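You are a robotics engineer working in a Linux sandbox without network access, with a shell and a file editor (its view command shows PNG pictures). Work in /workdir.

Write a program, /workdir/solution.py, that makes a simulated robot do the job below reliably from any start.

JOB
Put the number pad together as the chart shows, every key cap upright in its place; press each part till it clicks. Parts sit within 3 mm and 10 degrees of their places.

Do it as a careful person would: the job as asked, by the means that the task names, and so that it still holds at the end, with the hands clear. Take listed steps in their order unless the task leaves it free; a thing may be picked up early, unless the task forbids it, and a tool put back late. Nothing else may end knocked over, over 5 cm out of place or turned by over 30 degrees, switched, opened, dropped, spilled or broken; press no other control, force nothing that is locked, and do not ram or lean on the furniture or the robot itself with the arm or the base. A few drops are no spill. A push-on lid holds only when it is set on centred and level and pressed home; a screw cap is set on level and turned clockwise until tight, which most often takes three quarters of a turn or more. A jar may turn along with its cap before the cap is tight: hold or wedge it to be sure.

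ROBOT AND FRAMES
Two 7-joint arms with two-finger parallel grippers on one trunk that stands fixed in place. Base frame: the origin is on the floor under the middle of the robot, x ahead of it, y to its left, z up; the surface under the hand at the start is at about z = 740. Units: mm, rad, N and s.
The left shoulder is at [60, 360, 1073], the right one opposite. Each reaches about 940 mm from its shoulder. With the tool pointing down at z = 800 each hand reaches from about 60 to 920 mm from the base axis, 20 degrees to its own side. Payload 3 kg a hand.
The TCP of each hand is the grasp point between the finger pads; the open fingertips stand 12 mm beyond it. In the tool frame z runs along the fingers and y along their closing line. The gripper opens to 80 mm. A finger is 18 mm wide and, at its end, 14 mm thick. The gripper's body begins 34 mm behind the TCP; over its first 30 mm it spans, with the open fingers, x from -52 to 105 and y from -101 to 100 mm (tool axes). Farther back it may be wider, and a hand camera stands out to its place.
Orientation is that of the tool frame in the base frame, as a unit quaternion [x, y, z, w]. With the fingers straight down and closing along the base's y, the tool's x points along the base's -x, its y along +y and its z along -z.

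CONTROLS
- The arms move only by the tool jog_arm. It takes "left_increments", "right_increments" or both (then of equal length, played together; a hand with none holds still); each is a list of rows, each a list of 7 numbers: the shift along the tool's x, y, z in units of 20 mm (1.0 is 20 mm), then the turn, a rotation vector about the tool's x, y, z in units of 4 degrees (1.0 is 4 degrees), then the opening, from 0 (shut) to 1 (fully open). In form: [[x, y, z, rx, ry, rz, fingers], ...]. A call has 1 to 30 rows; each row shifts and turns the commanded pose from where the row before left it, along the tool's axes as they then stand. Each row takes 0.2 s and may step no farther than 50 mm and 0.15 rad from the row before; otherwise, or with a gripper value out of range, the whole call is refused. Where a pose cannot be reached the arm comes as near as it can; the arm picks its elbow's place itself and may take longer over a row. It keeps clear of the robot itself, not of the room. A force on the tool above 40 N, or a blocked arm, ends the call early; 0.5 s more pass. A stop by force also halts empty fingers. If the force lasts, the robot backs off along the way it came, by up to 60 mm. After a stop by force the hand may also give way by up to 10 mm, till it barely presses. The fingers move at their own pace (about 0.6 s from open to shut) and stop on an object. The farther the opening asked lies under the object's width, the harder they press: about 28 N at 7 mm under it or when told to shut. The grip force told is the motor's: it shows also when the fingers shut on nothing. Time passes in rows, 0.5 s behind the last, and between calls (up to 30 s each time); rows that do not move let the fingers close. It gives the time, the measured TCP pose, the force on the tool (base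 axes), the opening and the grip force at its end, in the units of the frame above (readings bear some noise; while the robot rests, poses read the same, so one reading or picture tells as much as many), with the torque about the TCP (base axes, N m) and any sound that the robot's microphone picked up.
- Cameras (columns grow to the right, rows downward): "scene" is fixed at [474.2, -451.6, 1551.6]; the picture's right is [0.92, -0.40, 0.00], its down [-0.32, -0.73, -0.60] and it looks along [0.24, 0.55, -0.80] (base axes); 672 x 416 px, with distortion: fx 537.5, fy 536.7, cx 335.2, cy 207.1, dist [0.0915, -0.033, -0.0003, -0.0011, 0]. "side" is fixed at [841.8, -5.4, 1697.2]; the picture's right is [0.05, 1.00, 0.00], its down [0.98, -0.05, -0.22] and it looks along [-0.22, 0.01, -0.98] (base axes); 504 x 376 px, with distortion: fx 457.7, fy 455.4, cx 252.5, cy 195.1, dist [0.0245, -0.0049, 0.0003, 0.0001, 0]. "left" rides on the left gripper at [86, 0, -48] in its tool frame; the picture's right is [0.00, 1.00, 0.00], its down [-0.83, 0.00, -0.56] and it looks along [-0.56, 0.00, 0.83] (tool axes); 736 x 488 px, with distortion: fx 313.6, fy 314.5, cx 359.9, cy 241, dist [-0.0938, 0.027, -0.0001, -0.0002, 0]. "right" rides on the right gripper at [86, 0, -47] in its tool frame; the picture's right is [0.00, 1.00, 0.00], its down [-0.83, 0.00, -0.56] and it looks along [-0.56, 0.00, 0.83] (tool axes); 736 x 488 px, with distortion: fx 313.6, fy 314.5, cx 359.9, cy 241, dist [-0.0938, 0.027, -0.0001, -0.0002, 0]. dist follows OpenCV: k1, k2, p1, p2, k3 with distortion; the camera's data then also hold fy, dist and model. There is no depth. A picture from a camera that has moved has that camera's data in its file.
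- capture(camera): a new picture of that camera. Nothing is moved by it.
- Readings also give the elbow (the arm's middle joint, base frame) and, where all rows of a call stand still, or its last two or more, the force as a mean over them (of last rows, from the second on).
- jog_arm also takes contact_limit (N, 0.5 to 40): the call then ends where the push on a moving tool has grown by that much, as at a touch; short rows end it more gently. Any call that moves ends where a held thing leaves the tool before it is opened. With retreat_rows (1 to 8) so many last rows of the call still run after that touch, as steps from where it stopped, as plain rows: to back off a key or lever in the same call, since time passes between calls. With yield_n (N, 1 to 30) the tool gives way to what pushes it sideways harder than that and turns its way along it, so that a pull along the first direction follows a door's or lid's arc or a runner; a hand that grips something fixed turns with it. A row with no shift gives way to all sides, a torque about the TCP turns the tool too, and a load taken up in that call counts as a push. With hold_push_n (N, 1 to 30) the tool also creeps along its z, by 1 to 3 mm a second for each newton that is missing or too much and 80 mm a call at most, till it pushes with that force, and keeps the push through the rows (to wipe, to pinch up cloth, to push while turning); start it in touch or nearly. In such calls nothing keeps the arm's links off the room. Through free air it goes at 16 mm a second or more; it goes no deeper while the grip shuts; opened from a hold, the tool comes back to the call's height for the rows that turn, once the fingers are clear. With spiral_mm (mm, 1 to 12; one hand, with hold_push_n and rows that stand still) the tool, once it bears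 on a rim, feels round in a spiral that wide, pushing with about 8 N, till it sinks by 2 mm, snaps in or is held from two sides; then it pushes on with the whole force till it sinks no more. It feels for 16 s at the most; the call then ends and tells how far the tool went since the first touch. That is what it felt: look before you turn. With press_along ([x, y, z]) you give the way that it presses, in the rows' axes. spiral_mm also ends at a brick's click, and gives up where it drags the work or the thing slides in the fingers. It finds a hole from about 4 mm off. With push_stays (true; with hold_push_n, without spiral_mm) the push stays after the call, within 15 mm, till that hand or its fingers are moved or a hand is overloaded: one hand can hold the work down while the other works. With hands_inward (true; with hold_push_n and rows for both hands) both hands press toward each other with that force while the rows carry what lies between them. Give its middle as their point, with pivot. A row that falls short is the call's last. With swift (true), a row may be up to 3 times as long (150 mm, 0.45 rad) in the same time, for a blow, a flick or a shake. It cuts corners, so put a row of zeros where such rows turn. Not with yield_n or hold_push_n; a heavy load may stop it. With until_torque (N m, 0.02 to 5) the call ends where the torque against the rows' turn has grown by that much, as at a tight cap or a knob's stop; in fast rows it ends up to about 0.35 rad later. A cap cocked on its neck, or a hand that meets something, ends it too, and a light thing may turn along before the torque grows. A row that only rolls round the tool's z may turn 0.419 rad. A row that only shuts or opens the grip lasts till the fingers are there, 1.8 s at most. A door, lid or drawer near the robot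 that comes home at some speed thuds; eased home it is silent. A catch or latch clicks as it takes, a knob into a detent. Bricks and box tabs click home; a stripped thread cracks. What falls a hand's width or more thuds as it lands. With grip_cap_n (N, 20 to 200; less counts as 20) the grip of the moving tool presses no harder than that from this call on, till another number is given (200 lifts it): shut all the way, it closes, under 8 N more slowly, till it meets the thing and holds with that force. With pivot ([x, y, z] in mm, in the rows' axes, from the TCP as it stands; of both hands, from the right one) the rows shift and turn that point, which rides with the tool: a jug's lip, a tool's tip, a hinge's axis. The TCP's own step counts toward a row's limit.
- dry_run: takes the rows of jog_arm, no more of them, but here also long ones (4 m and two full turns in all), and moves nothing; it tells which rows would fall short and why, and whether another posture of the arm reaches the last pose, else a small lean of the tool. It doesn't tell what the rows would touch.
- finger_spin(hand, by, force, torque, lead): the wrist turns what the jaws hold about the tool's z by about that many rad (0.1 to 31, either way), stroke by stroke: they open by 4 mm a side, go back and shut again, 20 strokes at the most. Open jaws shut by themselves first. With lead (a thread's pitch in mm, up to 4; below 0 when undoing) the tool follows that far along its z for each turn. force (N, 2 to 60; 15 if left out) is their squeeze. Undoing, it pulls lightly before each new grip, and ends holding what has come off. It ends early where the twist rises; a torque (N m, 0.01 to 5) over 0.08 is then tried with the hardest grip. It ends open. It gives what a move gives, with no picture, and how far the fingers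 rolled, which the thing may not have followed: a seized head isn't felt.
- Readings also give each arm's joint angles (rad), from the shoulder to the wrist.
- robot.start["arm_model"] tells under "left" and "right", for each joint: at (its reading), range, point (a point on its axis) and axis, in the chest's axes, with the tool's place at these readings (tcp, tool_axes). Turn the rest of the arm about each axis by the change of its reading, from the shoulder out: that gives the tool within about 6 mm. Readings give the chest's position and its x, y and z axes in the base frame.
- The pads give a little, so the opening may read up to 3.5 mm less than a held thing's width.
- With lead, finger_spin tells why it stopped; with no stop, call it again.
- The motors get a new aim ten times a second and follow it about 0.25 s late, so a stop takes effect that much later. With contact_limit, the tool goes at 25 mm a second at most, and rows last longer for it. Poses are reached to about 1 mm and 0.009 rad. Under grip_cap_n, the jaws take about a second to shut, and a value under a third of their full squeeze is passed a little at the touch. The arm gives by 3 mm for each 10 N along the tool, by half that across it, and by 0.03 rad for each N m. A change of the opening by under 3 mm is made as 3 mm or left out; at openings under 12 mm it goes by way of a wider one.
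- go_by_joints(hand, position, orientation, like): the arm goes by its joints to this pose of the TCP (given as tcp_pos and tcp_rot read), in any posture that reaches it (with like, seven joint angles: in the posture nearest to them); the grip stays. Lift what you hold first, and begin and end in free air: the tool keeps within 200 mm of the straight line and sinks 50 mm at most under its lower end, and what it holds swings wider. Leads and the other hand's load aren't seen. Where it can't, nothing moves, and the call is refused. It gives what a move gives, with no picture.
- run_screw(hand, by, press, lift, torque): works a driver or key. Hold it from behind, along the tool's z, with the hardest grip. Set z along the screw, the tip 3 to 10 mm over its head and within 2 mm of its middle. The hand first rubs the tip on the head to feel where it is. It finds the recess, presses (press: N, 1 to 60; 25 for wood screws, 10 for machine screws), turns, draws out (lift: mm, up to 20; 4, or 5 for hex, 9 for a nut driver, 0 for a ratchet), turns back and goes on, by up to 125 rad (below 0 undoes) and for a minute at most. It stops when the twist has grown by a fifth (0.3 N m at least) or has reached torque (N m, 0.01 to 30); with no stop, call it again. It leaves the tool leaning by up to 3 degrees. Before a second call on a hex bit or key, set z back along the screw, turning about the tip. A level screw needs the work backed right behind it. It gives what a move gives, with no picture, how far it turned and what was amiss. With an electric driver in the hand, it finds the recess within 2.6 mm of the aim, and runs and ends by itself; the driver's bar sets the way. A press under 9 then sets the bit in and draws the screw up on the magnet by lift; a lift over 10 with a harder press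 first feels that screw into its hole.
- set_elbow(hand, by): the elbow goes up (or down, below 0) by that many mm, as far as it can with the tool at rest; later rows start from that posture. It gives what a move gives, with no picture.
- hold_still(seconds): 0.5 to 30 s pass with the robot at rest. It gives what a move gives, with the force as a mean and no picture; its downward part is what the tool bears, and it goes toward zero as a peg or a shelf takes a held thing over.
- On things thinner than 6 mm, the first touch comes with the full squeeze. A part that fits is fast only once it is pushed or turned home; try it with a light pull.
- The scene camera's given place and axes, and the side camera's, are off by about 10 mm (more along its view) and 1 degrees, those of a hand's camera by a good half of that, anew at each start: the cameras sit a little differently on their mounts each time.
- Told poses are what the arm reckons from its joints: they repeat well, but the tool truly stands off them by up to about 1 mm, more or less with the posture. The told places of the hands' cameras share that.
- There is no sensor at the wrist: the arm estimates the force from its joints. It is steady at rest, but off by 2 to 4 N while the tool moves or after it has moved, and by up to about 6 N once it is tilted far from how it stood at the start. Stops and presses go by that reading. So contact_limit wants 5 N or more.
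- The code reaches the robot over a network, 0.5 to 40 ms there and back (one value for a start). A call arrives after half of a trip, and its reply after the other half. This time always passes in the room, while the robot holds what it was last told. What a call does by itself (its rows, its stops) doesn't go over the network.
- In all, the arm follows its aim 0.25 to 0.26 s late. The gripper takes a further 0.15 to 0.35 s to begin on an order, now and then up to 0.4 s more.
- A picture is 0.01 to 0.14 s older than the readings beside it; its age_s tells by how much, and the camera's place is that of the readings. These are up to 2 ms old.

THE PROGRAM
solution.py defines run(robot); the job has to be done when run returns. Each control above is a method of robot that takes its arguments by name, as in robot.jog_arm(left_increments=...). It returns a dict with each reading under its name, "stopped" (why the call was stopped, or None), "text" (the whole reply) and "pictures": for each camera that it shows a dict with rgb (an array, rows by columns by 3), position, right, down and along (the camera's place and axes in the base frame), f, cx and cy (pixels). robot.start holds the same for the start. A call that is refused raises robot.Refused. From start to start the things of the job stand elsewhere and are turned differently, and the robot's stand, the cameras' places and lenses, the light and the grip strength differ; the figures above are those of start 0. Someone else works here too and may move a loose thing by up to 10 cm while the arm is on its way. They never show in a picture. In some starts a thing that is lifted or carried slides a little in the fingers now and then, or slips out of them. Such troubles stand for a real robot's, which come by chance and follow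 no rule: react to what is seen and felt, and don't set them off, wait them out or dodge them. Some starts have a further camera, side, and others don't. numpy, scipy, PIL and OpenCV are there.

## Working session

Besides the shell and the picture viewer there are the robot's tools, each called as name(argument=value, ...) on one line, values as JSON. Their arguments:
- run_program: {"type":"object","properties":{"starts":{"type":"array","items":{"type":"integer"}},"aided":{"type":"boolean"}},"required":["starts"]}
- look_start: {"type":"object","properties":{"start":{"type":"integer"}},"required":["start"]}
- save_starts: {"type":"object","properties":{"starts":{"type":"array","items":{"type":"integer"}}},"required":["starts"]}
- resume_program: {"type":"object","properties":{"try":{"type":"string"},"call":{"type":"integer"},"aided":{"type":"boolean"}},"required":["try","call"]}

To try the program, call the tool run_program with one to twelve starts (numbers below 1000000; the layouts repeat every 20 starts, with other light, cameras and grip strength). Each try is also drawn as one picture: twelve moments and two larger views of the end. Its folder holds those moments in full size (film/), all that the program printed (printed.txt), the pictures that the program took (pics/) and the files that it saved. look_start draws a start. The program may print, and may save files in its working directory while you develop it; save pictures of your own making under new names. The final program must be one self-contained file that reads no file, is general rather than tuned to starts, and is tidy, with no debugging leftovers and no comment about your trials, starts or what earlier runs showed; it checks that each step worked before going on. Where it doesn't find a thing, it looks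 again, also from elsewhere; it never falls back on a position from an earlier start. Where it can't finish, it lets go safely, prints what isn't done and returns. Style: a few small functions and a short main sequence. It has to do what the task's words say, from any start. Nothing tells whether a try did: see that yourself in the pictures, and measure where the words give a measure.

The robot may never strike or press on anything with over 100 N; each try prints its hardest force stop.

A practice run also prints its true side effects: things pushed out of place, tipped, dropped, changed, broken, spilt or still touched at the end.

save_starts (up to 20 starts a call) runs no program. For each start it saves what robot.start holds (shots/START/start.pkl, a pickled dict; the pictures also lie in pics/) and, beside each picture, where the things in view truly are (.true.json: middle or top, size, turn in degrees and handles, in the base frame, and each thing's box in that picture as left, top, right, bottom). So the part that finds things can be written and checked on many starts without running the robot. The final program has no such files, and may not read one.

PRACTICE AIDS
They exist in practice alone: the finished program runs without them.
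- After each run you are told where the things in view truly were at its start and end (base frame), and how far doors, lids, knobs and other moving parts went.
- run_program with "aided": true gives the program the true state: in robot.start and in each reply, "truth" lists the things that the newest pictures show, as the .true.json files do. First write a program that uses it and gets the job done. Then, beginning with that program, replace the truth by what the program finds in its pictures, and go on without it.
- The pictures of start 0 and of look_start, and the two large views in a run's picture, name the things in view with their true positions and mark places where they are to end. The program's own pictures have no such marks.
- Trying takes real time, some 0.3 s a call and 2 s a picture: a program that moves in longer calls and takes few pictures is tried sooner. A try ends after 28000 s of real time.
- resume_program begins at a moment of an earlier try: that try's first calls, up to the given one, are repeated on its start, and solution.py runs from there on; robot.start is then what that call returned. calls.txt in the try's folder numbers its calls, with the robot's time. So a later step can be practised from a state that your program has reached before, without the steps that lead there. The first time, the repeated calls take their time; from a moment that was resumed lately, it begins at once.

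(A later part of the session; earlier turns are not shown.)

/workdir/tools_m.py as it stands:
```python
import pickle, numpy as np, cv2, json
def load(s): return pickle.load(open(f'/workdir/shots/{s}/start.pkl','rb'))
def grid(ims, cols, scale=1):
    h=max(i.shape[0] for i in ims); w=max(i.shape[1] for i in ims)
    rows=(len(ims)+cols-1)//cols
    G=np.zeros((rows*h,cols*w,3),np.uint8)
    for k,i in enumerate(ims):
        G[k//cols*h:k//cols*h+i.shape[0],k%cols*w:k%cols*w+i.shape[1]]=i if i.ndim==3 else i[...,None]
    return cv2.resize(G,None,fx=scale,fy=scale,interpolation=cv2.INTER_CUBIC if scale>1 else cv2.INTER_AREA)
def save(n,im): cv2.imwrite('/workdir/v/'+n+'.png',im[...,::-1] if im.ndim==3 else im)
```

```bash
cd /workdir && cat src/h_fitting.py src/b_wstray.py
```

```text
# ---------------------------------------------------------------- fitting a part

HOVER_Z = 66.0          # of a held part over the mat when the hand looks at its place
TRIES = 8


def grips_for(arm, solid):
    """All ways to hold an upright part, with a price on lean and on holding it off centre.

    The cover is held by its very end and not deep, for only there can the fingers follow it down past the switches."""
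    slides, lifts = ((46, -46), (0, 1, 2, 3)) if solid is COVER else ((0, 1.5, -1.5, 9.5, -9.5), [0])
    rolls = range(-10, 11) if solid is CELL else range(-2, 3)
    for yaw, pitch, roll, slide, lift in product((0, 90, 180, 270), range(0, 17, 2), rolls, slides, lifts):
        length, width = solid.size[:2] if yaw % 180 == 0 else solid.size[1::-1]
        endwise = width > 40
        if (endwise and (solid is COVER or roll)) or (abs(slide) > 0.3 * length and solid is not COVER):
            continue
        width += 1.7 * endwise
        rotation = hand_rotation(yaw, pitch, roll)
        opening = width + (6 if solid.colour == LIGHT else 8)
        middle = turn("z", yaw) @ [slide, 0, solid.middle[2]]
        position = middle + rotation[:, 2] * (TIP_LIFT + lift + lowest(rotation, opening) - middle[2]) / rotation[2, 2]
        price = pitch + 0.4 * abs(slide) + 6 * lift + 15 * endwise + (0.5 if solid is CELL else 4) * abs(roll)
        yield price, Grip(arm, frame(position, rotation), width, opening, roll)


def plan_grip(bench, place, part, pose, lowest_price=np.inf):
    """The best grip that suits both the spot where the part lies and its place on the pad; None if there is none."""
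    best = None
    for arm in bench.arms:
        home = arm.pad @ place.pose
        around, seated = bench.obstacles(arm.pad, part), World([(TABLE, arm.pad), *bench.seated(arm.pad)])
        relief = Relief(home[:3, 3], bench.world(arm.pad, part))
        for price, grip in grips_for(arm, place.solid):
            start, end = pose @ grip.hand, home @ grip.hand
            price += 20 * (arm is not bench.arm_near(pose[:3, 3])) + awkward(arm, start) + awkward(arm, end)
            if price > lowest_price or not (arm.reaches(start) and arm.reaches(end)):
                continue
            fingers = finger_points(grip.width, grip.opening)
            beside, above = around.room(carry(start, fingers)), around.room(carry(start, BODY))
            if beside < 0.5 or above < 1:
                continue
            price += 3 * max(0, 4 - beside) + 4 * max(0, 7 - above)
            if place.seat:
                spare = seated.room(carry(shifted(end, 2 * UP), fingers))
                price += 100 if spare < 1.2 else 2 * max(0, 3.7 - spare)
            elif place.solid is COVER:
                price += 12 * max(0.0, relief.rise(carry(end, fingers)) - 1.2)
            if price < lowest_price:
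                best, lowest_price = grip, price
    say("plan", nm(place), best.arm.side, "price", round(lowest_price, 1), "hand", best.hand[:3, 3], best.arm.split(pose @ best.hand), best.arm.split(place.pose @ best.hand), "body", round(bench.obstacles(best.arm.pad, part).room(carry(pose @ best.hand, BODY)), 1)) if best else None  # dev
    return best


def make_room(bench, place, part, pose):
    """Moves the part to where a grip suits it, or else one of its neighbours out of the way."""
    def suits(moved):
        moved = moved @ inverse(part.pose) @ pose
        return plan_grip(bench, place, part, level((*moved[:2, 3], pose[2, 3]), yaw_of(moved)), 48)

    if not (rescue(bench, [part], suits) or rescue(bench, [other for other in bench.loose if apart(other.pose, pose) < 55])):
        raise Trouble("the fingers cannot get at it")


def approach(bench, place):
    """Brings a hand over the place's part and looks at it closely: the grip, the part and its pose."""
    for _ in range(5):
        gather(bench)
        part, pose = bench.assignment()[place]
        bench.last_at = pose[:3, 3]
        grip = plan_grip(bench, place, part, pose)
        if grip is None:
            make_room(bench, place, part, pose)
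            continue
        arm = grip.arm
        bench.make_way_for(arm)
        arm.travel(shifted(pose @ grip.hand, (over_pad(arm) - arm.pad[2, 3]) * UP), over_pad(arm), grip.opening, 1)
        TAG[0] = "over " + nm(place)  # dev
        view = arm.look()
        bench.update(arm, view)
        part, seen = bench.assignment().get(place, (None, None))
        if part and apart(seen, pose) < 5 and seen[:3, 0] @ pose[:3, 0] > 0.99:
            seen, share = fit_on_mat(view, place.solid, level((*seen[:2, 3], arm.pad[2, 3]), yaw_of(seen)), (4, 2, 2))
            say("seen", brief(seen), round(share, 2), part.readings[place.seat][0] if place.seat else "")  # dev
            if share > 0.45:
                return grip, part, seen
            event("poor close look", round(share, 2))  # dev
            make_room(bench, place, part, pose)
    raise Trouble("no grip suits it")


def fit_held(view, solid, pose):
    """The pose of a part between the fingers, which hold it level and square, and the share of edges that agree."""
    return fit_edges(view, view.rgb, solid, pose, (0, 1), (4, 2, 2))


def grasp(grip, solid, pose):
    """Takes the part; gives its pose in the hand. Only a cap shows well enough there to be measured anew."""
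    arm = grip.arm
    shut_on(arm, pose @ grip.hand)
    TAG[0] = "grip"  # dev
    view = arm.look()
    if not grip.holds():
        raise Trouble("the fingers did not close on it")
    hand = arm.pose @ inverse(grip.hand)
    expected = level((*(hand[:3, 3] + arm.pose[:3, 0] * (arm.pose[:3, 0] @ (pose - hand)[:3, 3]))[:2], pose[2, 3]), yaw_of(hand))
    seen, share = fit_held(view, solid, expected)
    say("grip", brief(inverse(expected) @ seen), round(share, 2), "gap", arm.gap)  # dev
    LOG[-1].update(expected=expected, seen=seen, place=CUR[0])  # dev
    if share < 0.2 or apart(seen, expected) > 2.8:
        raise Trouble("it does not stand square in the fingers")
    return inverse(arm.pose) @ (seen if solid.colour == LIGHT else expected)


def check_hold(grip, solid, in_hand):
    """Makes sure that the part still sits in the fingers as it was taken; gives the picture."""
    arm = grip.arm
    view = arm.look()
    seen, share = fit_held(view, solid, arm.pose @ in_hand)
    say(TAG[0], brief(inverse(arm.pose @ in_hand) @ seen), round(share, 2), "gap", arm.gap)  # dev
    LOG[-1].update(expected=arm.pose @ in_hand, seen=seen, place=CUR[0])  # dev
    if not grip.holds():
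        raise Trouble("it slipped out of the fingers")
    if apart(seen, arm.pose @ in_hand) > (0.9 if solid.colour == LIGHT else 2.5) or share < 0.25:
        raise Trouble("it slid in the fingers")
    return view


def set_in(bench, grip, place, in_hand):
    """Carries the held part over its place and lets it go there, as low as the fingers can get."""
    arm, hand = grip.arm, inverse(in_hand)
    home = arm.pad @ place.pose
    dev_drop(bench, arm, place, home, hand)  # dev
    arm.travel(shifted(home, (HOVER_Z - place.pose[2, 3]) * UP) @ hand, over_pad(arm), rest=1)
    TAG[0] = "hover"  # dev
    view = check_hold(grip, place.solid, in_hand)
    bare = [seat for seat in SEATS if seat not in [done.seat for done in bench.filled]]
    pad = track_pad(view, arm.pad, home[:3, 3], bare, World([*bench.seated(arm.pad), (place.solid, arm.pose @ in_hand)]))
    say("pad shift", (pad - arm.pad)[:2, 3])  # dev
    home = pad @ place.pose
    fingers = carry(home @ hand, finger_points(grip.width, grip.width))
    touch = max(2.0, Relief(home[:3, 3], bench.world(pad)).rise(fingers), 9 * (place.solid is CELL))
    arm.go(shifted(home, (touch + 12) * UP) @ hand, step=10, rest=1)
    for height in np.linspace(touch + 4, touch + 1.5, 4):
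        miss = (arm.pose @ in_hand - home)[:3, 3] * [1, 1, 0]
        if height < touch + 4 and np.linalg.norm(miss) < 0.4:
            break
        arm.move(shifted(home, height * UP + 0.4 * miss) @ hand, step=3, rest=3)
    arm.move(shifted(arm.aim, (home[2, 3] - 4 - (arm.aim @ in_hand)[2, 3]) * UP), step=1, free=False, contact_limit=5)
    say("down", brief(inverse(home) @ arm.pose @ in_hand), "touch", round(touch, 1))  # dev
    let_go(arm)


def bring(bench, place):
    """Fetches the place's part and lays it in its place."""
    grip, part, pose = approach(bench, place)
    grip.arm.clicked = False
    with taking(bench, grip.arm, pose @ grip.hand):
        in_hand = grasp(grip, place.solid, pose)
        bench.loose.remove(part)
        set_in(bench, grip, place, in_hand)


def has_landed(bench, place):
    """Looks whether the part lies in its place, if need be from a second side."""
    arm = bench.busy
    home, yaw = arm.pad @ place.pose, np.clip(arm.sign * arm.split(arm.pose)[0], -135, 45)
    TAG[0] = "landed"  # dev
    return any(lies_in_place(look_at(arm, carry(home, place.solid.size * UP), 120, arm.sign * side, opening=0),
                             place, home, bench.prints) for side in (yaw, yaw - 60 if yaw > -45 else yaw + 60))


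def press(arm, place):
    """Presses on the part with a corner of the shut fingertips, harder and harder till it clicks."""
    point = carry(arm.pad @ place.pose, place.solid.size * UP - [2.5 * (place.solid is CELL), 0, 0])
    yaw = arm.split(arm.pose)[0]
    for lean in (8, 11, 14, 17):
        rotation = max((hand_rotation(yaw, pitch, roll) for pitch, roll in product((lean, -lean), repeat=2)),
                       key=lambda rotation: rotation[:2, 2] @ (point - arm.shoulder)[:2])
        corners = rectangle(FINGER_WIDTH, 2 * FINGER_THICK, TIP) @ rotation.T
        goal = frame(point - corners[np.argmin(corners[:, 2])], rotation)
        if arm.reaches(shifted(goal, -15 * UP)):
            break
    arm.travel(shifted(goal, 18 * UP), point[2] + 16, opening=0, rest=1)
    arm.go(shifted(goal, 9 * UP), step=6, rest=2)
    for force in (9, 18, 30):
        if not arm.clicked:
            arm.move(shifted(goal, -22 * UP), step=1.5, contact_limit=force)
            say("press", force, arm.pose[:3, 3] - goal[:3, 3], arm.clicked, "lean", lean)  # dev
    arm.move(shifted(arm.aim, (over_pad(arm) + TIP + 4 - arm.aim[2, 3]) * UP), step=15, free=False)


def fit(bench, place):
    """Brings a part home and makes sure of it; after each mishap it takes stock anew."""
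    for arm in bench.arms:
        arm.clicked = False
    for _ in range(TRIES):
        reason = "it did not land in its place"
        try:
            bring(bench, place)
        except Trouble as trouble:
            reason = str(trouble)
            event("TROUBLE", trouble)  # dev
        if has_landed(bench, place):
            if not bench.busy.clicked:
                press(bench.busy, place)
            if bench.busy.clicked:
                bench.filled.append(place)
                return
            reason = "it did not click"
        event("again:", reason) if reason.startswith("it did not") else None  # dev
        bench.loose, bench.strays = [], []
    raise Trouble(reason)


# ---------------------------------------------------------------- finding a part in any pose

GRID, GRID_MM = 460, 0.4        # cells across the surroundings of a spot, and their size
WINDOW = 66.0                   # how far from the spot a part is looked for


class Outlook:
    """What an eye should see of the world round a spot, drawn on the level plane through the spot."""

    def __init__(self, eye, spot, world):
        self.eye, self.spot = eye, spot
        steps = (np.arange(GRID) - GRID / 2) * GRID_MM
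        self.points = spot + np.dstack([*np.meshgrid(steps, steps), np.zeros((GRID, GRID))])
        self.height = np.full((GRID, GRID), -np.inf, np.float32)
        self.colour = np.full((GRID, GRID), LIGHT)
        for solid, pose in world.things:
            self.draw(solid, pose)

    def draw(self, solid, pose):
        corners = carry(pose, solid.corners)
        cells = self.cells(corners) if corners[:, 2].max() < self.eye[2] else np.array([0, GRID * (1 + 1j)])
        box = tuple(slice(*np.clip([side.min(), side.max() + 2], 0, GRID).astype(int)) for side in (cells.imag, cells.real))
        slopes = (self.points[box] - self.eye) @ pose[:3, :3] @ solid.normals.T + 1e-9
        shares = (solid.offsets - solid.normals @ carry(inverse(pose), self.eye)) / slopes
        enter = np.where(slopes < 0, shares, 0).max(axis=2)
        z = self.eye[2] + enter * (self.spot[2] - self.eye[2])
        hit = (enter < np.where(slopes > 0, shares, np.inf).min(axis=2)) & (z > self.height[box])
        self.height[box][hit], self.colour[box][hit] = z[hit], solid.colour

    def cells(self, points):
        """Where the eye sees points on the plane, as column + 1j * row."""
        rays = points - self.eye
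        flat = (self.eye - self.spot)[:2] + rays[..., :2] * (self.spot[2] - self.eye[2]) / rays[..., 2:]
        return (flat @ [1, 1j] / GRID_MM + (GRID + 1) / 2 * (1 + 1j)).astype(np.complex64)


def cell_index(cells):
    row, column = (np.clip(part, 0, GRID - 1).astype(np.int32) for part in (cells.imag, cells.real))
    return row * GRID + column


def blurred(image, mm):
    return cv2.GaussianBlur(image, (0, 0), mm / GRID_MM)


class Relief(Outlook):
    """The heights of the world round a spot: as they are, with each body a little thinner, and a little thicker."""

    def __init__(self, spot, world):
        super().__init__(spot + 1e5 * UP, spot, world)
        self.thin = cv2.erode(self.height, np.ones((7, 7), np.uint8))
        self.thick = cv2.dilate(self.height, np.ones((5, 5), np.uint8))

    def rise(self, points):
        """How far the points have to be raised to be clear of everything."""
        return float((self.thick.take(cell_index(self.cells(points))) - points[:, 2]).max())


class Evidence(Outlook):
    """An outlook with what a picture truly shows there: its edges, and how far it has each part's colour."""

    def __init__(self, view, spot, world):
        super().__init__(view.pose[:3, 3], spot, world)
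        pixels = view.project(self.points)
        self.height[sample(view.clear, pixels, cv2.INTER_NEAREST, cv2.BORDER_CONSTANT) == 0] = np.inf
        self.height[[0, -1]] = self.height[:, [0, -1]] = np.inf
        green = green_mask(view)
        shades, green = sample(shades_of(view, green), pixels), sample(green.astype(np.float32), pixels) > 0.5

        # An edge's direction is kept as a doubled angle, so that both of its senses count alike.
        rises = cv2.Sobel(shades, cv2.CV_32F, 1, 0) + 1j * cv2.Sobel(shades, cv2.CV_32F, 0, 1)
        edges = -np.sum(rises ** 2, axis=2)
        edges /= np.abs(edges) + 0.12
        self.rough = np.abs(edges)
        self.edges = [sum(unit * (blurred(part, mm) - 0.7 * blurred(part, 3.5 * mm)) * gain
                          for unit, part in ((1, edges.real.copy()), (1j, edges.imag.copy())))
                      for mm, gain in ((1.2, 2.2), (0.45, 1.5))]

        brightness, warmth = shades[..., 0], shades[..., 0] - shades[..., 2]
        looks = {LIGHT: np.minimum((brightness - 0.1) / 0.35, (warmth - 0.17) / 0.08),
                 DARK: np.minimum((0.4 - brightness) / 0.25, (warmth + 0.1) / 0.1),
                 BLUE: np.maximum((0.02 - warmth) / 0.1, (warmth - 0.6) / 0.3)}
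        self.looks = {}
        for colour, look in looks.items():
            look = np.where(green, -1, np.clip(look, -1, 1))
            foreseen = cv2.dilate((self.colour == colour).astype(np.uint8), np.ones((5, 5), np.uint8)) > 0
            self.looks[colour] = np.where(foreseen, np.minimum(look, 0.3), look) - 0.7 * self.rough


class Trials:
    """Judges many poses of a solid at once. Poses are given as rotations and places of its middle."""

    def __init__(self, solid, pictures, relief):
        self.solid, self.pictures, self.relief = solid, pictures, relief

        # Points along the edges and, a little inward, on the faces, each as a mix of the corners.
        corners = np.eye(len(solid.corners))
        shares = np.linspace(0.12, 0.88, 3 if solid.round else 5)[:, None]
        along = corners[solid.edges[:, :1]] * (1 - shares) + corners[solid.edges[:, 1:2]] * shares
        members = np.abs(solid.normals @ solid.corners.T - solid.offsets[:, None]) < 1e-6
        middles = members / members.sum(axis=1)[:, None]
        inward = 0.76 * along[:, None, ::2] + 0.24 * middles[solid.edges[:, 2:]][:, :, None]
        self.along, self.inward = (mix.reshape(-1, len(corners)).T.astype(np.float32) for mix in (along, inward))
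        self.skin = np.hstack([self.along, self.inward, middles.T.astype(np.float32)])

    def corners(self, rotations, places):
        return (self.solid.corners - self.solid.middle) @ rotations.transpose(0, 2, 1) + places[:, None]

    def grounded(self, rotations, places):
        """The places, raised or lowered so that the solid neither floats nor sinks into anything."""
        corners = self.corners(rotations, places)
        under, z = cell_index(self.relief.cells(corners) @ self.skin), corners[..., 2] @ self.skin
        least, most = ((ground.take(under) - z).max(axis=1) for ground in (self.relief.thin, self.relief.thick))
        return places + np.clip(0, least - 2.5, most + 2.5)[:, None] * UP

    def scores(self, rotations, places, fine):
        solid, shape = self.solid, (len(places), len(self.solid.edges))
        corners = self.corners(rotations, places)
        edge_z, face_z = (corners[..., 2].astype(np.float32) @ mix + 1.5 for mix in (self.along, self.inward))
        sums = np.zeros((4, len(places)))
        for picture in self.pictures:
            eye = ((picture.eye - places)[:, None] @ rotations)[:, 0] + solid.middle
            facing = ((eye @ solid.normals.T - solid.offsets) / np.linalg.norm(eye, axis=1)[:, None])[:, solid.edges[:, 2:]]
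            cells = picture.cells(corners)
            runs = cells[:, solid.edges[:, 1]] - cells[:, solid.edges[:, 0]]
            lengths = np.abs(runs) + 1e-6
            at = cell_index(cells @ self.along)
            edges = (picture.edges[fine].take(at) * (picture.height.take(at) < edge_z)).reshape(*shape, -1).mean(axis=2)
            edge_weights = lengths * np.array([0, 1, 0 if solid.round else 0.6])[(facing > 0).sum(axis=2)]
            at = cell_index(cells @ self.inward)
            looks = picture.looks[solid.colour].take(at) * (picture.height.take(at) < face_z)
            face_weights = lengths[..., None] * np.maximum(facing, 0)
            sums += [np.sum(edge_weights * (edges * np.conj(runs / lengths) ** 2).real, axis=1), edge_weights.sum(axis=1),
                     np.sum(face_weights * looks.reshape(*shape, 2, -1).mean(axis=3), axis=(1, 2)), face_weights.sum(axis=(1, 2))]
        return sums[0] / sums[1] + 0.5 * sums[2] / sums[3]

    def judge(self, rotations, places, fine=False):
        """The grounded places and the score of each pose."""
        batches = [slice(first, first + 1000) for first in range(0, len(places), 1000)]
        places = np.vstack([self.grounded(rotations[batch], places[batch]) for batch in batches])
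        return places, np.hstack([self.scores(rotations[batch], places[batch], fine) for batch in batches])


def resting_rotations(solid):
    """The solid on each face that it can rest on, in steps of yaw."""
    rests = [np.eye(3)] if solid.round else [turn(axis, degrees) for axis, degrees in (
        ("x", 0), ("x", 180), ("x", 98), ("y", 98))]
    return np.array([turn("z", yaw) @ rest for rest in rests for yaw in range(0, 360, 6)])


def locate(solid, pictures, relief):
    """The pose near the spot that the pictures bear out best, and its score.

    Poses are drawn at random, resting or tilted; the best are then shaken, less and less."""
    trials, random = Trials(solid, pictures, relief), np.random.default_rng(0)
    count = 20000 if solid.round else 150000
    rotations = random.choice(resting_rotations(solid), count)
    tilts = random.normal(size=(count, 3)) * random.choice([0, 0.4], (count, 1))
    rotations = Rotation.from_rotvec(tilts).as_matrix() @ rotations
    places = relief.spot + np.c_[random.uniform(-WINDOW, WINDOW, (count, 2)), np.full(count, -100)]
    places, scores = trials.judge(rotations, places)
    flips = np.array([np.eye(3)] * 12 + [turn(axis, degrees) for axis in "xyz" for degrees in (90, 180, 270)])
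    for keep, shake in ((1000, 3.0), (500, 2.5), (250, 2.0), (120, 1.4), (60, 1.0), (30, 0.6), (10, 0.35), (4, 0.2)):
        best = np.argsort(-scores)[:keep]
        rotations, places, tries = rotations[best], places[best], min(count // 15 // keep + 2, 200)
        for _ in range(3):
            steps = random.normal(size=(keep, tries, 6)) * shake * random.uniform(0.2, 1, (keep, tries, 1))
            turned = rotations[:, None] @ random.choice(flips, (keep, tries))
            steps[:, 0], turned[:, 0] = 0, rotations
            turned = Rotation.from_rotvec(steps[..., 3:].reshape(-1, 3) * 2 / solid.size.max()).as_matrix() @ turned.reshape(-1, 3, 3)
            moved, scores = trials.judge(turned, (places[:, None] + steps[..., :3]).reshape(-1, 3), shake < 1.2)
            best = scores.reshape(keep, tries).argmax(axis=1) + tries * np.arange(keep)
            rotations, places, scores = turned[best], moved[best], scores[best]
    best = np.argmax(scores)
    return frame(places[best] - rotations[best] @ solid.middle, rotations[best]), float(scores[best])
```

```bash
cd /workdir && cat runs/021_start2/printed.txt | cut -c1-220 | head -80; ls runs/021_start2; cat dev/tr.sh; cat dev/lib.py; cat dev/t21.py
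```

```text
{'-': [3.0, -3.0, 2.0, -1.0], 'Num': [4.0, 2.0, -4.0, -5.0], '*': [0.0, 3.0, -9.0, 7.0], '/': [-6.0, 8.0, -10.0, -6.0], '9': [2.0, -15.0, 1.0, -0.0], '4': [9.0, 7.0, 6.0, 6.0], '0': [-6.0, -3.0, 0.0, 6.0], '.': [-6.0, 3.
cell cover #26 rescue right price 76 w 26 from [ 847. -125.  769.] [ 94. -10.  -0.] to [ 734. -264.  773.] [ -0. -10.  -5.] tilt 5.0
cell cover #33 TROUBLE it does not stand square in the fingers
- #49 TROUBLE dropped on purpose
- #65 locate at [769. -27.] 0 [793.52 -89.94 760.01  93.19 176.4 ] 1.09
- #65 rescue right price 120 w 16 from [794. -93. 765.] [ 93.   0. -20.] to [ 667. -265.  765.] [180.   0.  45.] tilt 111.45
- #80 locate at [ 666. -266.] 0 [ 666.62 -265.87  758.38  174.76   99.96] 1.03
- #80 rescue right price 26 w 16 from [ 676. -266.  766.] [ 0. -0. 35.] to [ 671. -269.  767.] [ 45.  -0. -25.] tilt 39.96
Num #91 TROUBLE dropped on purpose
Num #107 locate at [772.  35.] 0 [785.98 103.31 759.39 160.5   16.78] 0.22
Num #113 locate at [666.  35.] 0 [617.19   6.93 758.43  89.66 103.05] 0.27
Num #119 locate at [772. -70.] 0 [722.12 -26.23 766.93 -90.61  24.06] 0.24
Num #125 locate at [772. 141.] 0 [821.91 114.9  759.23 -65.17  98.91] 0.88
Num #125 rescue left price 38 w 16 from [819. 114. 765.] [ 25.  -0. -10.] to [785. 208. 766.] [-90.   0.  40.] tilt 48.91
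Num #126 elbow
Num #126 elbow
Num #126 put back
Num #126 TROUBLE the left hand did not get to [785. 208. 832.]
Num #142 locate at [819. 114.] 0 [821.37 114.76 759.29  15.81  98.61] 0.98
Num #142 rescue left price 28 w 16 from [821. 114. 766.] [ 23.   0. -15.] to [657. 162. 766.] [-165.    0.   45.] tilt 38.61
* #153 TROUBLE dropped on purpose
/ #156 TROUBLE dropped on purpose
/ #172 locate at [762.  22.] 0 [ 738.61    4.7   780.26 -106.16  145.32] 1.13
/ #172 rescue left price 151 w 21 from [736.   7. 788.] [-16.   0.  -5.] to [651. 157. 769.] [-120.   -0.   45.] tilt 101.42
/ #187 locate at [651. 157.] 0 [653.61 160.48 759.15 146.41 100.  ] 1.1
/ #187 rescue left price 25 w 16 from [657. 166. 766.] [-124.    0.  -15.] to [651. 162. 766.] [-150.   -0.   45.] tilt 40.0
9 #198 TROUBLE dropped on purpose
9 #214 locate at [750. -20.] 0 [749.24 -18.48 770.77 -86.15  20.1 ] 0.95
9 #214 rescue right price 35 w 18 from [748. -19. 787.] [ 4. -0. -0.] to [791. -99. 768.] [ 45.   0. -10.] tilt 11.26
9 #215 TROUBLE it slipped out of the fingers
9 #231 locate at [748. -20.] 0 [ 749.69  -18.77  770.74 -173.24   14.15] 0.96
9 #231 rescue right price 40 w 18 from [748. -20. 787.] [ 5. -0. -0.] to [793. -97. 770.] [45.  0.  0.] tilt 14.15
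9 #232 TROUBLE it slipped out of the fingers
9 #248 locate at [748. -21.] 0 [ 750.1   -19.61  771.14 -175.14   13.4 ] 0.96
9 #248 rescue right price 38 w 18 from [748. -21. 787.] [ 4. -0. -0.] to [793. -97. 769.] [45.  0.  0.] tilt 13.4
9 #249 TROUBLE it slipped out of the fingers
9 #265 locate at [780. -75.] 0 [810.06 -51.5  756.45 -69.29  52.77] 0.99
9 #265 TROUBLE a part lies where the fingers cannot get at it
9 #281 locate at [780. -75.] 0 [810.09 -51.51 756.51 -68.36  52.14] 0.98
9 #281 TROUBLE a part lies where the fingers cannot get at it
9 #297 locate at [780. -75.] 0 [809.96 -51.46 756.8   20.53  53.64] 0.98
9 #297 TROUBLE a part lies where the fingers cannot get at it
9 #313 locate at [780. -75.] 0 [809.94 -51.6  756.72 112.3   52.11] 0.99
9 #313 TROUBLE a part lies where the fingers cannot get at it
Stopped: a part lies where the fingers cannot get at it.
Not done: the cap in row 2, column 3; the cap in row 2, column 1; the cap in row 3, column 1; the cap in row 5, column 1; the cap in row 5, column 3; the cap in row 4, column 1; the cap in row 4, column 3; the cap in row
end 1652.5
calls.txt
film
film.png
log.pkl
pics
printed.txt
solution.py
trace.txt
#!/bin/bash
# usage: tr.sh run start 'name' [lines]
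grep -A${4:-40} -F "plan $3 " /workdir/runs/$(printf %03d $1)_start$2/trace.txt | sed 's/the force on the tool changed.*/FORCE/; s/; the commanded pose is now the measured one//; s/stopped in row/row/; s/(\(left\|right\) hand)://; s/  */ /g' | grep -v '# picture' | cut -c1-170
import sys, glob, pickle, time
sys.path.insert(0,'/workdir')
from tools_m import load, grid, save
for _f in sorted(glob.glob('/workdir/src/[a-y]_*.py')): exec(compile(open(_f).read(),_f,'exec'))
def show(view,items=(),k=1,gamma=0.8,tint=True):
    im=(255*(view.rgb/255)**gamma).astype(np.uint8)
    if tint: im[view.clear==0]=im[view.clear==0]//2+np.uint8([0,0,100])
    im=cv2.resize(im,None,fx=k,fy=k,interpolation=cv2.INTER_CUBIC)
    for solid,pose in items:
        pts,_=solid.edge_points(carry(np.linalg.inv(pose),view.pose[:3,3]),True)
        for u in view.project(carry(pose,pts)):
            x,y=np.round((u+.5)*k-.5).astype(int)
            if 0<=x<im.shape[1] and 0<=y<im.shape[0]: cv2.circle(im,(int(x),int(y)),k//3,(255,0,255),-1)
    return im
def crop(view,point,items=(),k=3,r=60,**kw):
    im=show(view,items,k,**kw); u,v=((view.project(point)+.5)*k).astype(int); R=r*k
    im=np.pad(im,((R,R),(R,R),(0,0))); u=np.clip(u,0,im.shape[1]-2*R); v=np.clip(v,0,im.shape[0]-2*R)
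    return im[v:v+2*R,u:u+2*R].copy()
def label(im,t): return cv2.putText(np.ascontiguousarray(im),str(t),(4,16),0,0.55,(255,255,0),2)
def rl(n,s): return pickle.load(open(f'/workdir/runs/{n:03d}_start{s}/log.pkl','rb'))
def view_of(e,mount=None):
    p=dict(e['picture']); p['rgb']=cv2.imdecode(e['png'],1); return View(p,e['mount'] if mount is None else mount,e['tool'],e['gap'])
def up(im,k): return cv2.resize(im,None,fx=k,fy=k,interpolation=cv2.INTER_CUBIC)
TRUE={'9':(673,110),'Num':(672,168),'*':(674,222),'7':(728,113),'5':(730,169),'4':(729,227),'0':(790,111),'+':(789,165),'-':(787,226),'Ent':(673,-101),'.':(672,-157),'1':(673,-216),'8':(733,-100),'3':(731,-157),'6':(729,-216),'/':(789,-157),'2':(790,-215)}
def true_name(p):
    n=min(TRUE,key=lambda k:np.hypot(*(np.array(TRUE[k])-p[:2,3]))); return n if np.hypot(*(np.array(TRUE[n])-p[:2,3]))<9 else '?'
def recal(L,side):
    S=[]
    for e in L:
        if e['tag']=='cal' and e['side']==side and len(S)<7:
            v=view_of(e); m=match_stems(v,773)
            if m: S.append((v,*m))
    z=[e['pad'] for e in L if e['side']==side and e['tag']=='survey'][0][2,3]
    return fit_mount(S,level((730,5,750)),z)[:2]
def stem_shift(v,pp):
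    sp=red_spots(v); out=[]
    for seat in SEATS:
        st=carry(pp,stem_point(seat))
        if not len(sp): break
        ms=v.on_plane(sp,st[2])-st; m=ms[np.argmin(np.linalg.norm(ms,axis=1))]
        if np.linalg.norm(m)<4: out.append(m[:2])
    return np.median(out,axis=0) if out else np.zeros(2)*np.nan
from lib import *
class R: pass
def fake(r,s):
    L=rl(r,s); rob=R(); rob.start={f'{a}_{k}':v for a in('left','right') for k,v in (('tcp_pos',[500,0,980]),('tcp_rot',[0,1,0,0]),('finger_gap',80))}
    b=Bench(rob)
    for e in L:
        if e['tag']=='chart' and b.prints is None: b.prints,b.chart=read_chart(view_of(e)) or (None,None)
    n=0
    for e in L:
        if e['tag']=='survey' and n<8:
            n+=1; arm=b.arms[e['side']=='left']; arm.pad=e['pad']; arm.chart=World([(CHART,b.chart)]); v=view_of(e); b.extend_mat(arm,v); b.update(arm,v)
    return b,L
if __name__=='__main__':
  for s in (3,6,7):
    b,L=fake(17,s); print(s,len(b.loose),[nm(p) for p in b.missing()],cv2.minAreaRect(b.outline))
    t=time.time()
    for place in PLACES[:2 if s!=3 else 19]:
        part,pose=b.assignment()[place]; TRACE.clear(); plan_grip(b,place,part,pose); print(TRACE); b.loose.remove(part); b.filled.append(place)
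    print(time.time()-t)
  b,L=fake(17,6)
  for solid,pose in ((CAPS[1,1],frame((746,-190,759),turn('z',30)@turn('x',98.5))),(CAPS[1,1],frame((668,-72,760),turn('z',40)@turn('x',180))),(CELL,level((898,135,740),5)),(CELL,level((820,135,750),5)),(CAPS[1,1],frame((712,-1,772),turn('z',83)@turn('x',40)))):
    part=Sighting(solid,pose,1); b.strays=[part]; t=time.time()
    o=list(rescue_grips(b,part))
    if not o: print('none'); continue
    pr,g=min(o,key=lambda o:o[0]); t1=time.time(); goal=free_spot(b,g,part); st=pose@g.hand
    print(len(o),round(pr),g.arm.side,round(g.width),st[:3,3],g.arm.split(st),'->',goal[:3,3],g.arm.split(goal),brief(goal@inverse(g.hand)),round(t1-t,1),round(time.time()-t1,1))
```

```bash
cd /workdir && cat src/b_vision.py
```

```text
# ---------------------------------------------------------------- finding the mat and the pad

def green_mask(view):
    smooth = cv2.GaussianBlur(view.rgb, (0, 0), 1.0)
    green = (smooth[..., 1] - np.maximum(smooth[..., 0], smooth[..., 2])) / (smooth[..., 1] + 10)
    sure = green > 0.1
    return green > 0.5 * np.median(green[sure]) if sure.sum() > 500 else np.zeros_like(sure)


def off_mat(view, green):
    """How far each pixel's colour is from the mat's, whatever the shade."""
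    colour = np.median(view.rgb[green], axis=0) if green.any() else np.ones(3, np.float32)
    colour /= np.linalg.norm(colour)
    return np.linalg.norm(view.rgb - (view.rgb @ colour)[..., None] * colour, axis=2)


def shades_of(view, green):
    """The logarithm of each pixel's colour over the mat's, which takes out the light's strength and cast."""
    smooth = cv2.GaussianBlur(view.rgb, (0, 0), 0.7) + 4
    return np.log(smooth / (np.median(smooth[green], axis=0) if green.any() else 90))


def islands(green, least):
    """The patches within the mat's outline that are not green."""
    patches = blobs(green, 2000)
    if not patches:
        return []
    hull = cv2.convexHull(pixels_of(patches[0]).astype(np.int32))
    inside = cv2.erode(cv2.fillConvexPoly(np.zeros(green.shape, np.uint8), hull, 1), np.ones((5, 5), np.uint8))
    return blobs((inside > 0) & ~green, least)


def pad_guesses(views, z):
    """Where the pad may be: the largest thing on the mat in each view, then the mat's middle."""
    things, middles = [], []
    for view in views:
        green = green_mask(view)
        for island in islands(green, 300)[:1]:
            things.append(view.on_plane(pixels_of(island)[::7], z).mean(axis=0))
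        if green.any():
            middles.append(np.median(view.on_plane(pixels_of(green)[::50], z), axis=0))
    return things + middles


def red_spots(view):
    """The middles of the small red patches in a picture."""
    red, green, blue = np.moveaxis(view.rgb, 2, 0)
    redness = red - np.maximum(green, blue)
    found = (redness > 16) & (green < 0.66 * red) & (green - blue < 0.22 * red) & (view.clear > 0)
    labels, _ = ndimage.label(found)
    spots = []
    for number, box in enumerate(ndimage.find_objects(labels), 1):
        box = tuple(slice(max(0, side.start - 2), side.stop + 2) for side in box)
        patch = labels[box] == number
        if 6 <= patch.sum() <= 700:
            weight = redness[box] * ndimage.binary_dilation(patch)
            row, column = ndimage.center_of_mass(np.maximum(weight - 0.55 * weight.max(), 0))
            spots.append((column + box[1].start, row + box[0].start))
    return np.reshape(spots, (-1, 2))


def match_stems(view, z):
    """Finds the bare pad's pattern of stems anywhere in a picture: (points on the pad, pixels) or None."""
    spots = red_spots(view)
    if len(spots) < 12:
        return None
    stems = np.array([stem_point(seat) for seat in SEATS])
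    pattern = stems[:, :2] @ [1, 1j]
    seen = view.on_plane(spots, z)[:, :2] @ [1, 1j]
    anchor = stem_point((1, 1))[:2] @ [1, 1j]
    best = np.zeros(len(stems), bool), None
    for a, b in product(seen, seen):
        if 0.8 < abs(a - b) / (2 * PITCH) < 1.25:
            placed = a + (pattern - anchor) * (a - b) / (2 * PITCH)
            misses = np.abs(placed[:, None] - seen)
            if (misses.min(axis=1) < 3.5).sum() > best[0].sum():
                best = misses.min(axis=1) < 3.5, misses.argmin(axis=1)
    hit, nearest = best
    return (stems[hit], spots[nearest[hit]]) if hit.sum() >= 15 else None


def fit_mount(sightings, pad, mat_z=None):
    """The camera's mount and the pad's pose that best explain views of the stems.

    A told pose is a little off for a whole view, so the pattern's shape counts more than its place."""
    def unpack(values):
        return values[:6], level([*values[6:8], values[8] if mat_z is None else mat_z], values[9])

    def misfit(values):
        mount, pose = unpack(values)
        errors = [view.project(carry(pose, points), nudged(view.told, mount)) - pixels
                  for view, points, pixels in sightings]
        errors = np.vstack([error - 0.9 * error.mean(axis=0) for error in errors])
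        return np.concatenate([errors.ravel() / 0.3, mount / [10, 10, 10, 0.02, 0.02, 0.02]])

    result = least_squares(misfit, [*np.zeros(6), *pad[:3, 3], yaw_of(pad)], loss="soft_l1",
                           x_scale=[1, 1, 1, 0.01, 0.01, 0.01, 1, 1, 1, 1])
    return (*unpack(result.x), 0.3 * float(np.sqrt(np.mean(result.fun ** 2))))


def rough_pad(view, points, pixels, z):
    seen = view.on_plane(pixels, z)[:, :2] @ [1, 1j]
    rotation, origin = np.polyfit(points[:, :2] @ [1, 1j], seen, 1)
    return level([origin.real, origin.imag, z - STEM_Z], np.degrees(np.angle(rotation)))


# ---------------------------------------------------------------- reading the chart and the caps

INK_SCALE = 4.0         # pixels per mm of a cap's print
KEY_MARGIN = 0.04       # between a key of the chart and the edge of its square, in squares
CHART_CELL = 60         # pixels per key of the straightened chart


def key_field_corners(view):
    """The corners of the chart's key field as camera directions, from its top left, clockwise."""
    red, green, blue = np.moveaxis(cv2.GaussianBlur(view.rgb, (0, 0), 0.7), 2, 0)
    for orange in blobs((red > 90) & (blue < 0.5 * red) & (green > 0.4 * red) & (green < 0.8 * red), 300)[:4]:
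        light = (red > 0.72 * np.median(red[orange])).astype(np.uint8)
        light = cv2.morphologyEx(light, cv2.MORPH_CLOSE, np.ones((5, 5), np.uint8))
        for field in blobs(light, 5 * orange.sum()):
            field = ndimage.binary_fill_holes(field)
            if field[orange].mean() < 0.9 or not 7 < field.sum() / orange.sum() < 17:
                continue
            outline = view.straighten(pixels_of(field & ~ndimage.binary_erosion(field)))
            corners = quadrilateral(outline[:, :2])
            if corners is not None and view.clear[field].all():
                rays = np.c_[corners, np.ones(4)]
                rays = rays if np.linalg.det(rays[:3]) > 0 else rays[::-1]
                heights = rays @ view.pose[2, :3] / np.linalg.norm(rays, axis=1)
                return np.roll(rays, -np.argmax(heights + np.roll(heights, -1)), axis=0)
    return None


def quadrilateral(outline):
    """The four corners of an outline with four straight sides, or None."""
    hull = cv2.convexHull(outline.astype(np.float32))
    rough = cv2.approxPolyDP(hull, 0.03 * cv2.arcLength(hull, True), True)[:, 0]
    if len(rough) != 4:
        return None
    lines = []
    for a, b in zip(rough, np.roll(rough, -1, axis=0)):
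        local = (outline - a) @ [1, 1j] / ((b - a) @ [1, 1j])
        side = outline[(np.abs(local.real - 0.5) < 0.42) & (np.abs(local.imag) < 0.04)]
        if len(side) < 20:
            return None
        dx, dy, x, y = cv2.fitLine(side.astype(np.float32), cv2.DIST_L1, 0, 1e-4, 1e-4).ravel()
        lines.append(np.cross([x, y, 1], [x + dx, y + dy, 1]))
    crossings = np.cross(lines, np.roll(lines, 1, axis=0))
    return crossings[:, :2] / crossings[:, 2:]


def ink_of(red):
    """The darkness of the print on a key's face, from 0 to 1."""
    paper = cv2.GaussianBlur(cv2.morphologyEx(red, cv2.MORPH_CLOSE, np.ones((19, 19), np.uint8)), (0, 0), 3)
    return np.clip((1 - red / np.maximum(paper, 1) - 0.1) / 0.7, 0, 1)


def read_chart(view):
    """The print that the chart shows for each seat and the pose of the chart's face; None if not in view."""
    corners = key_field_corners(view)
    if corners is None:
        return None
    square = np.float32([2, 2.5] + np.array([[-1, -1], [1, -1], [1, 1], [-1, 1]]) * (np.array([2, 2.5]) - KEY_MARGIN))
    mapping = cv2.getPerspectiveTransform(square, corners[:, :2].astype(np.float32))
    prints = {}
    for (row, column), (rows, columns) in SEATS.items():
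        u, v = np.meshgrid(*(middle + 0.5 + np.arange(-half, half + 1) / CHART_CELL for middle, half in (
            (column, int((columns / 2 - 0.09) * CHART_CELL)), (row, int((rows / 2 - 0.09) * CHART_CELL)))))
        rays = np.dstack([u, v, np.ones_like(u)]) @ mapping.T
        pixels = view.project(carry(view.pose, 100 * rays / rays[..., 2:]))
        prints[row, column] = ink_of(sample(view.rgb[..., 0], pixels, cv2.INTER_CUBIC))
    if any(ink.max() < 0.3 for ink in prints.values()):
        return None
    _, rotation, position = cv2.solvePnP(np.c_[square - (2, 2.5), np.zeros(4)] * CHART_PITCH, corners[:, :2].copy(),
                                         np.eye(3), None, flags=cv2.SOLVEPNP_IPPE)
    return prints, view.pose @ frame(position.ravel(), cv2.Rodrigues(rotation)[0])


def cap_print(view, solid, pose):
    """The print on a cap's top, with the cap's +x upward."""
    half = ((solid.size[:2] / 2 - 2.3) * INK_SCALE).astype(int)
    x, y = np.meshgrid(*(np.arange(h, -h - 1, -1) / INK_SCALE for h in half), indexing="ij")
    pixels = view.project(carry(pose, np.dstack([x, y, np.full_like(x, CAP_HEIGHT)])))
    return ink_of(sample(view.rgb[..., 0], pixels, cv2.INTER_CUBIC))


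def likeness(ink, model):
    """How well a cap's print agrees with one of the chart's, over small changes of size and place."""
    ink = cv2.GaussianBlur(ink, (0, 0), 0.8)
    size = np.add(ink.shape[::-1], 6)
    shifts = np.arange(-3, 4) ** 2
    best = 0.0
    for scale in (0.95, 1.0, 1.05, 1.1, 1.15):
        offset = (size - 1) / 2 - scale * np.subtract(model.shape[::-1], 1) / 2
        sized = cv2.warpAffine(model, np.c_[scale * np.eye(2), offset], tuple(size))
        scores = cv2.matchTemplate(cv2.GaussianBlur(sized, (0, 0), 0.8), ink, cv2.TM_CCORR_NORMED)
        best = max(best, float((scores - 0.004 * (shifts + shifts[:, None])).max()))
    return best


def readings_of(ink, pose, pad, prints):
    """For each seat that the cap would fit: how badly its print fits, and its pose with the print upright.

    Where a print looks alike both ways up, the way that needs less turning is taken."""
    readings = {}
    for quarters in range(4):
        turned, upright = np.rot90(ink, -quarters).copy(), pose @ level((0, 0, 0), 90 * quarters)
        span = tuple(1 + int(side > 20 * INK_SCALE) for side in turned.shape)
        for seat in (seat for seat in SEATS if SEATS[seat] == span):
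            misfit = 1 - likeness(turned, prints[seat]) + 0.03 * (1 - upright[:3, 0] @ pad[:3, 0])
            if seat not in readings or misfit < readings[seat][0]:
                readings[seat] = misfit, upright
    return readings


# ---------------------------------------------------------------- finding loose parts

@dataclass(eq=False)
class Sighting:
    solid: Solid
    pose: np.ndarray
    sharpness: float
    readings: dict = None


def outline_of(view, solid, pose):
    return cv2.convexHull(view.project(carry(pose, solid.corners)).astype(np.float32))


def lay_over(view, solid, patch, poses):
    """Shifts each pose level so that its outline is centred on the patch; the best and its overlap."""
    hull = cv2.convexHull(pixels_of(patch).astype(np.float32))
    middle = pixels_of(patch).mean(axis=0)
    best = None, 0.0
    for pose in poses:
        z = carry(pose, solid.middle)[2]
        aim = view.on_plane([middle], z)[0]
        pose = shifted(pose, aim - carry(pose, solid.middle))
        moments = cv2.moments(outline_of(view, solid, pose))
        if moments["m00"] < 1:
            continue
        pose = shifted(pose, aim - view.on_plane([[moments["m10"] / moments["m00"],
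                                                   moments["m01"] / moments["m00"]]], z)[0])
        outline = outline_of(view, solid, pose)
        both = cv2.intersectConvexConvex(hull, outline)[0]
        overlap = both / (cv2.contourArea(hull) + cv2.contourArea(outline) - both)
        if overlap > best[1]:
            best = pose, overlap
    return best


def point_red_end(view, pose):
    """The cell's pose, turned round if its red end lies toward +y."""
    ends = sample(view.rgb, view.project(carry(pose, [[0, -19, 9], [0, 19, 9]])))
    redness = ends[:, 0] - ends[:, 2]
    return pose if redness[0] > redness[1] else pose @ level((0, 0, 0), 180)


def fit_on_mat(view, solid, pose, spans=(7, 4, 2, 2)):
    image = view.rgb if solid in (CELL, COVER) else off_mat(view, green_mask(view))
    return fit_edges(view, image, solid, pose, (0, 1, 5), spans)


def find_parts(view, pad, prints):
    """The parts that stand upright and in full view on the mat."""
    whole = cv2.erode(view.clear, np.ones((7, 7), np.uint8), borderValue=0)
    found = []
    for patch in islands(green_mask(view), 150):
        if patch.sum() > 40000 or not whole[patch].all():
            continue
        fits = [(*lay_over(view, solid, patch, [level(pad[:3, 3], yaw) for yaw in range(0, 180, 10)]), solid)
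                for solid in (CAPS[1, 1], CAPS[2, 1], CELL, COVER)]
        pose, overlap, solid = max(fits, key=lambda fit: fit[1])
        pose, share = fit_on_mat(view, solid, pose) if overlap > 0.7 else (pose, 0)
        if share > 0.6 and not (solid.colour == LIGHT and share < fit_on_mat(view, solid, pose @ OVERTURNED)[1]):
            ray = view.pose[:3, 3] - pose[:3, 3]
            sighting = Sighting(solid, pose, view.focal[0] * ray[2] / (ray @ ray))
            if solid is CELL:
                sighting.pose = point_red_end(view, pose)
            elif solid is not COVER:
                sighting.readings = readings_of(cap_print(view, solid, pose), pose, pad, prints)
            found.append(sighting)
    return found


def track_pad(view, pad, near, seats, hiding):
    """The pad's pose, set right by the bare stems in plain view; those near the given point count most."""
    spots = red_spots(view)
    shifts, weights = [], []
    for seat in seats if len(spots) else []:
        stem = carry(pad, stem_point(seat))
        foot = stem - 2 * UP
        sight = foot + np.linspace(0, 0.6, 60)[:, None] * (view.pose[:3, 3] - foot)
        misses = view.on_plane(spots, stem[2]) - stem
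        miss = misses[np.argmin(np.linalg.norm(misses, axis=1))]
        if np.linalg.norm(miss) < 4 and view.shows([stem])[0] and hiding.room(sight) > 1:
            shifts.append(miss)
            weights.append(1 / (1 + (np.linalg.norm(stem[:2] - near[:2]) / 20) ** 2))
            say("   stem", NAMES[seat], miss[:2], round(weights[-1], 2)) if weights[-1] > 0.4 else None  # dev
    return shifted(pad, np.average(shifts, axis=0, weights=weights)) if shifts else pad


def warmth_at(view, points):
    """How much redder than blue the picture is at the points."""
    shades = sample(shades_of(view, green_mask(view)), view.project(points))
    return shades[:, 0] - shades[:, 2]


def lies_in_place(view, place, home, prints):
    """Whether the picture shows the place's own part there, the right way round."""
    if place.solid is CELL:
        warmth = warmth_at(view, carry(home, [[0, y, 16] for y in (-19, -15, -4, 4, 12, 19)]))
        say("warmth", warmth)  # dev
        return warmth[:2].min() > 0.5 and np.median(warmth[2:]) < 0.1
    if place.solid is COVER:
        seen, share = fit_edges(view, view.rgb, COVER, home, (0, 1, 5), (5, 3, 2), creases=True)
        red_end = warmth_at(view, carry(home, [[x, -17, 6] for x in (-5, 0, 5)]))
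        say("cover", brief(inverse(home) @ seen), share, red_end)  # dev
        return share > 0.5 and apart(seen, home) < 2.5 and red_end.max() < 0.5
    say("print", max((round(likeness(cap_print(view, place.solid, shifted(home, (dx, dy, 0))), prints[place.seat]), 2), dx, dy) for dx, dy in product((0, -1.3, 1.3), repeat=2)))  # dev
    return any(likeness(cap_print(view, place.solid, shifted(home, (dx, dy, 0))), prints[place.seat]) > 0.8
               for dx, dy in product((0, -1.3, 1.3), repeat=2))
```

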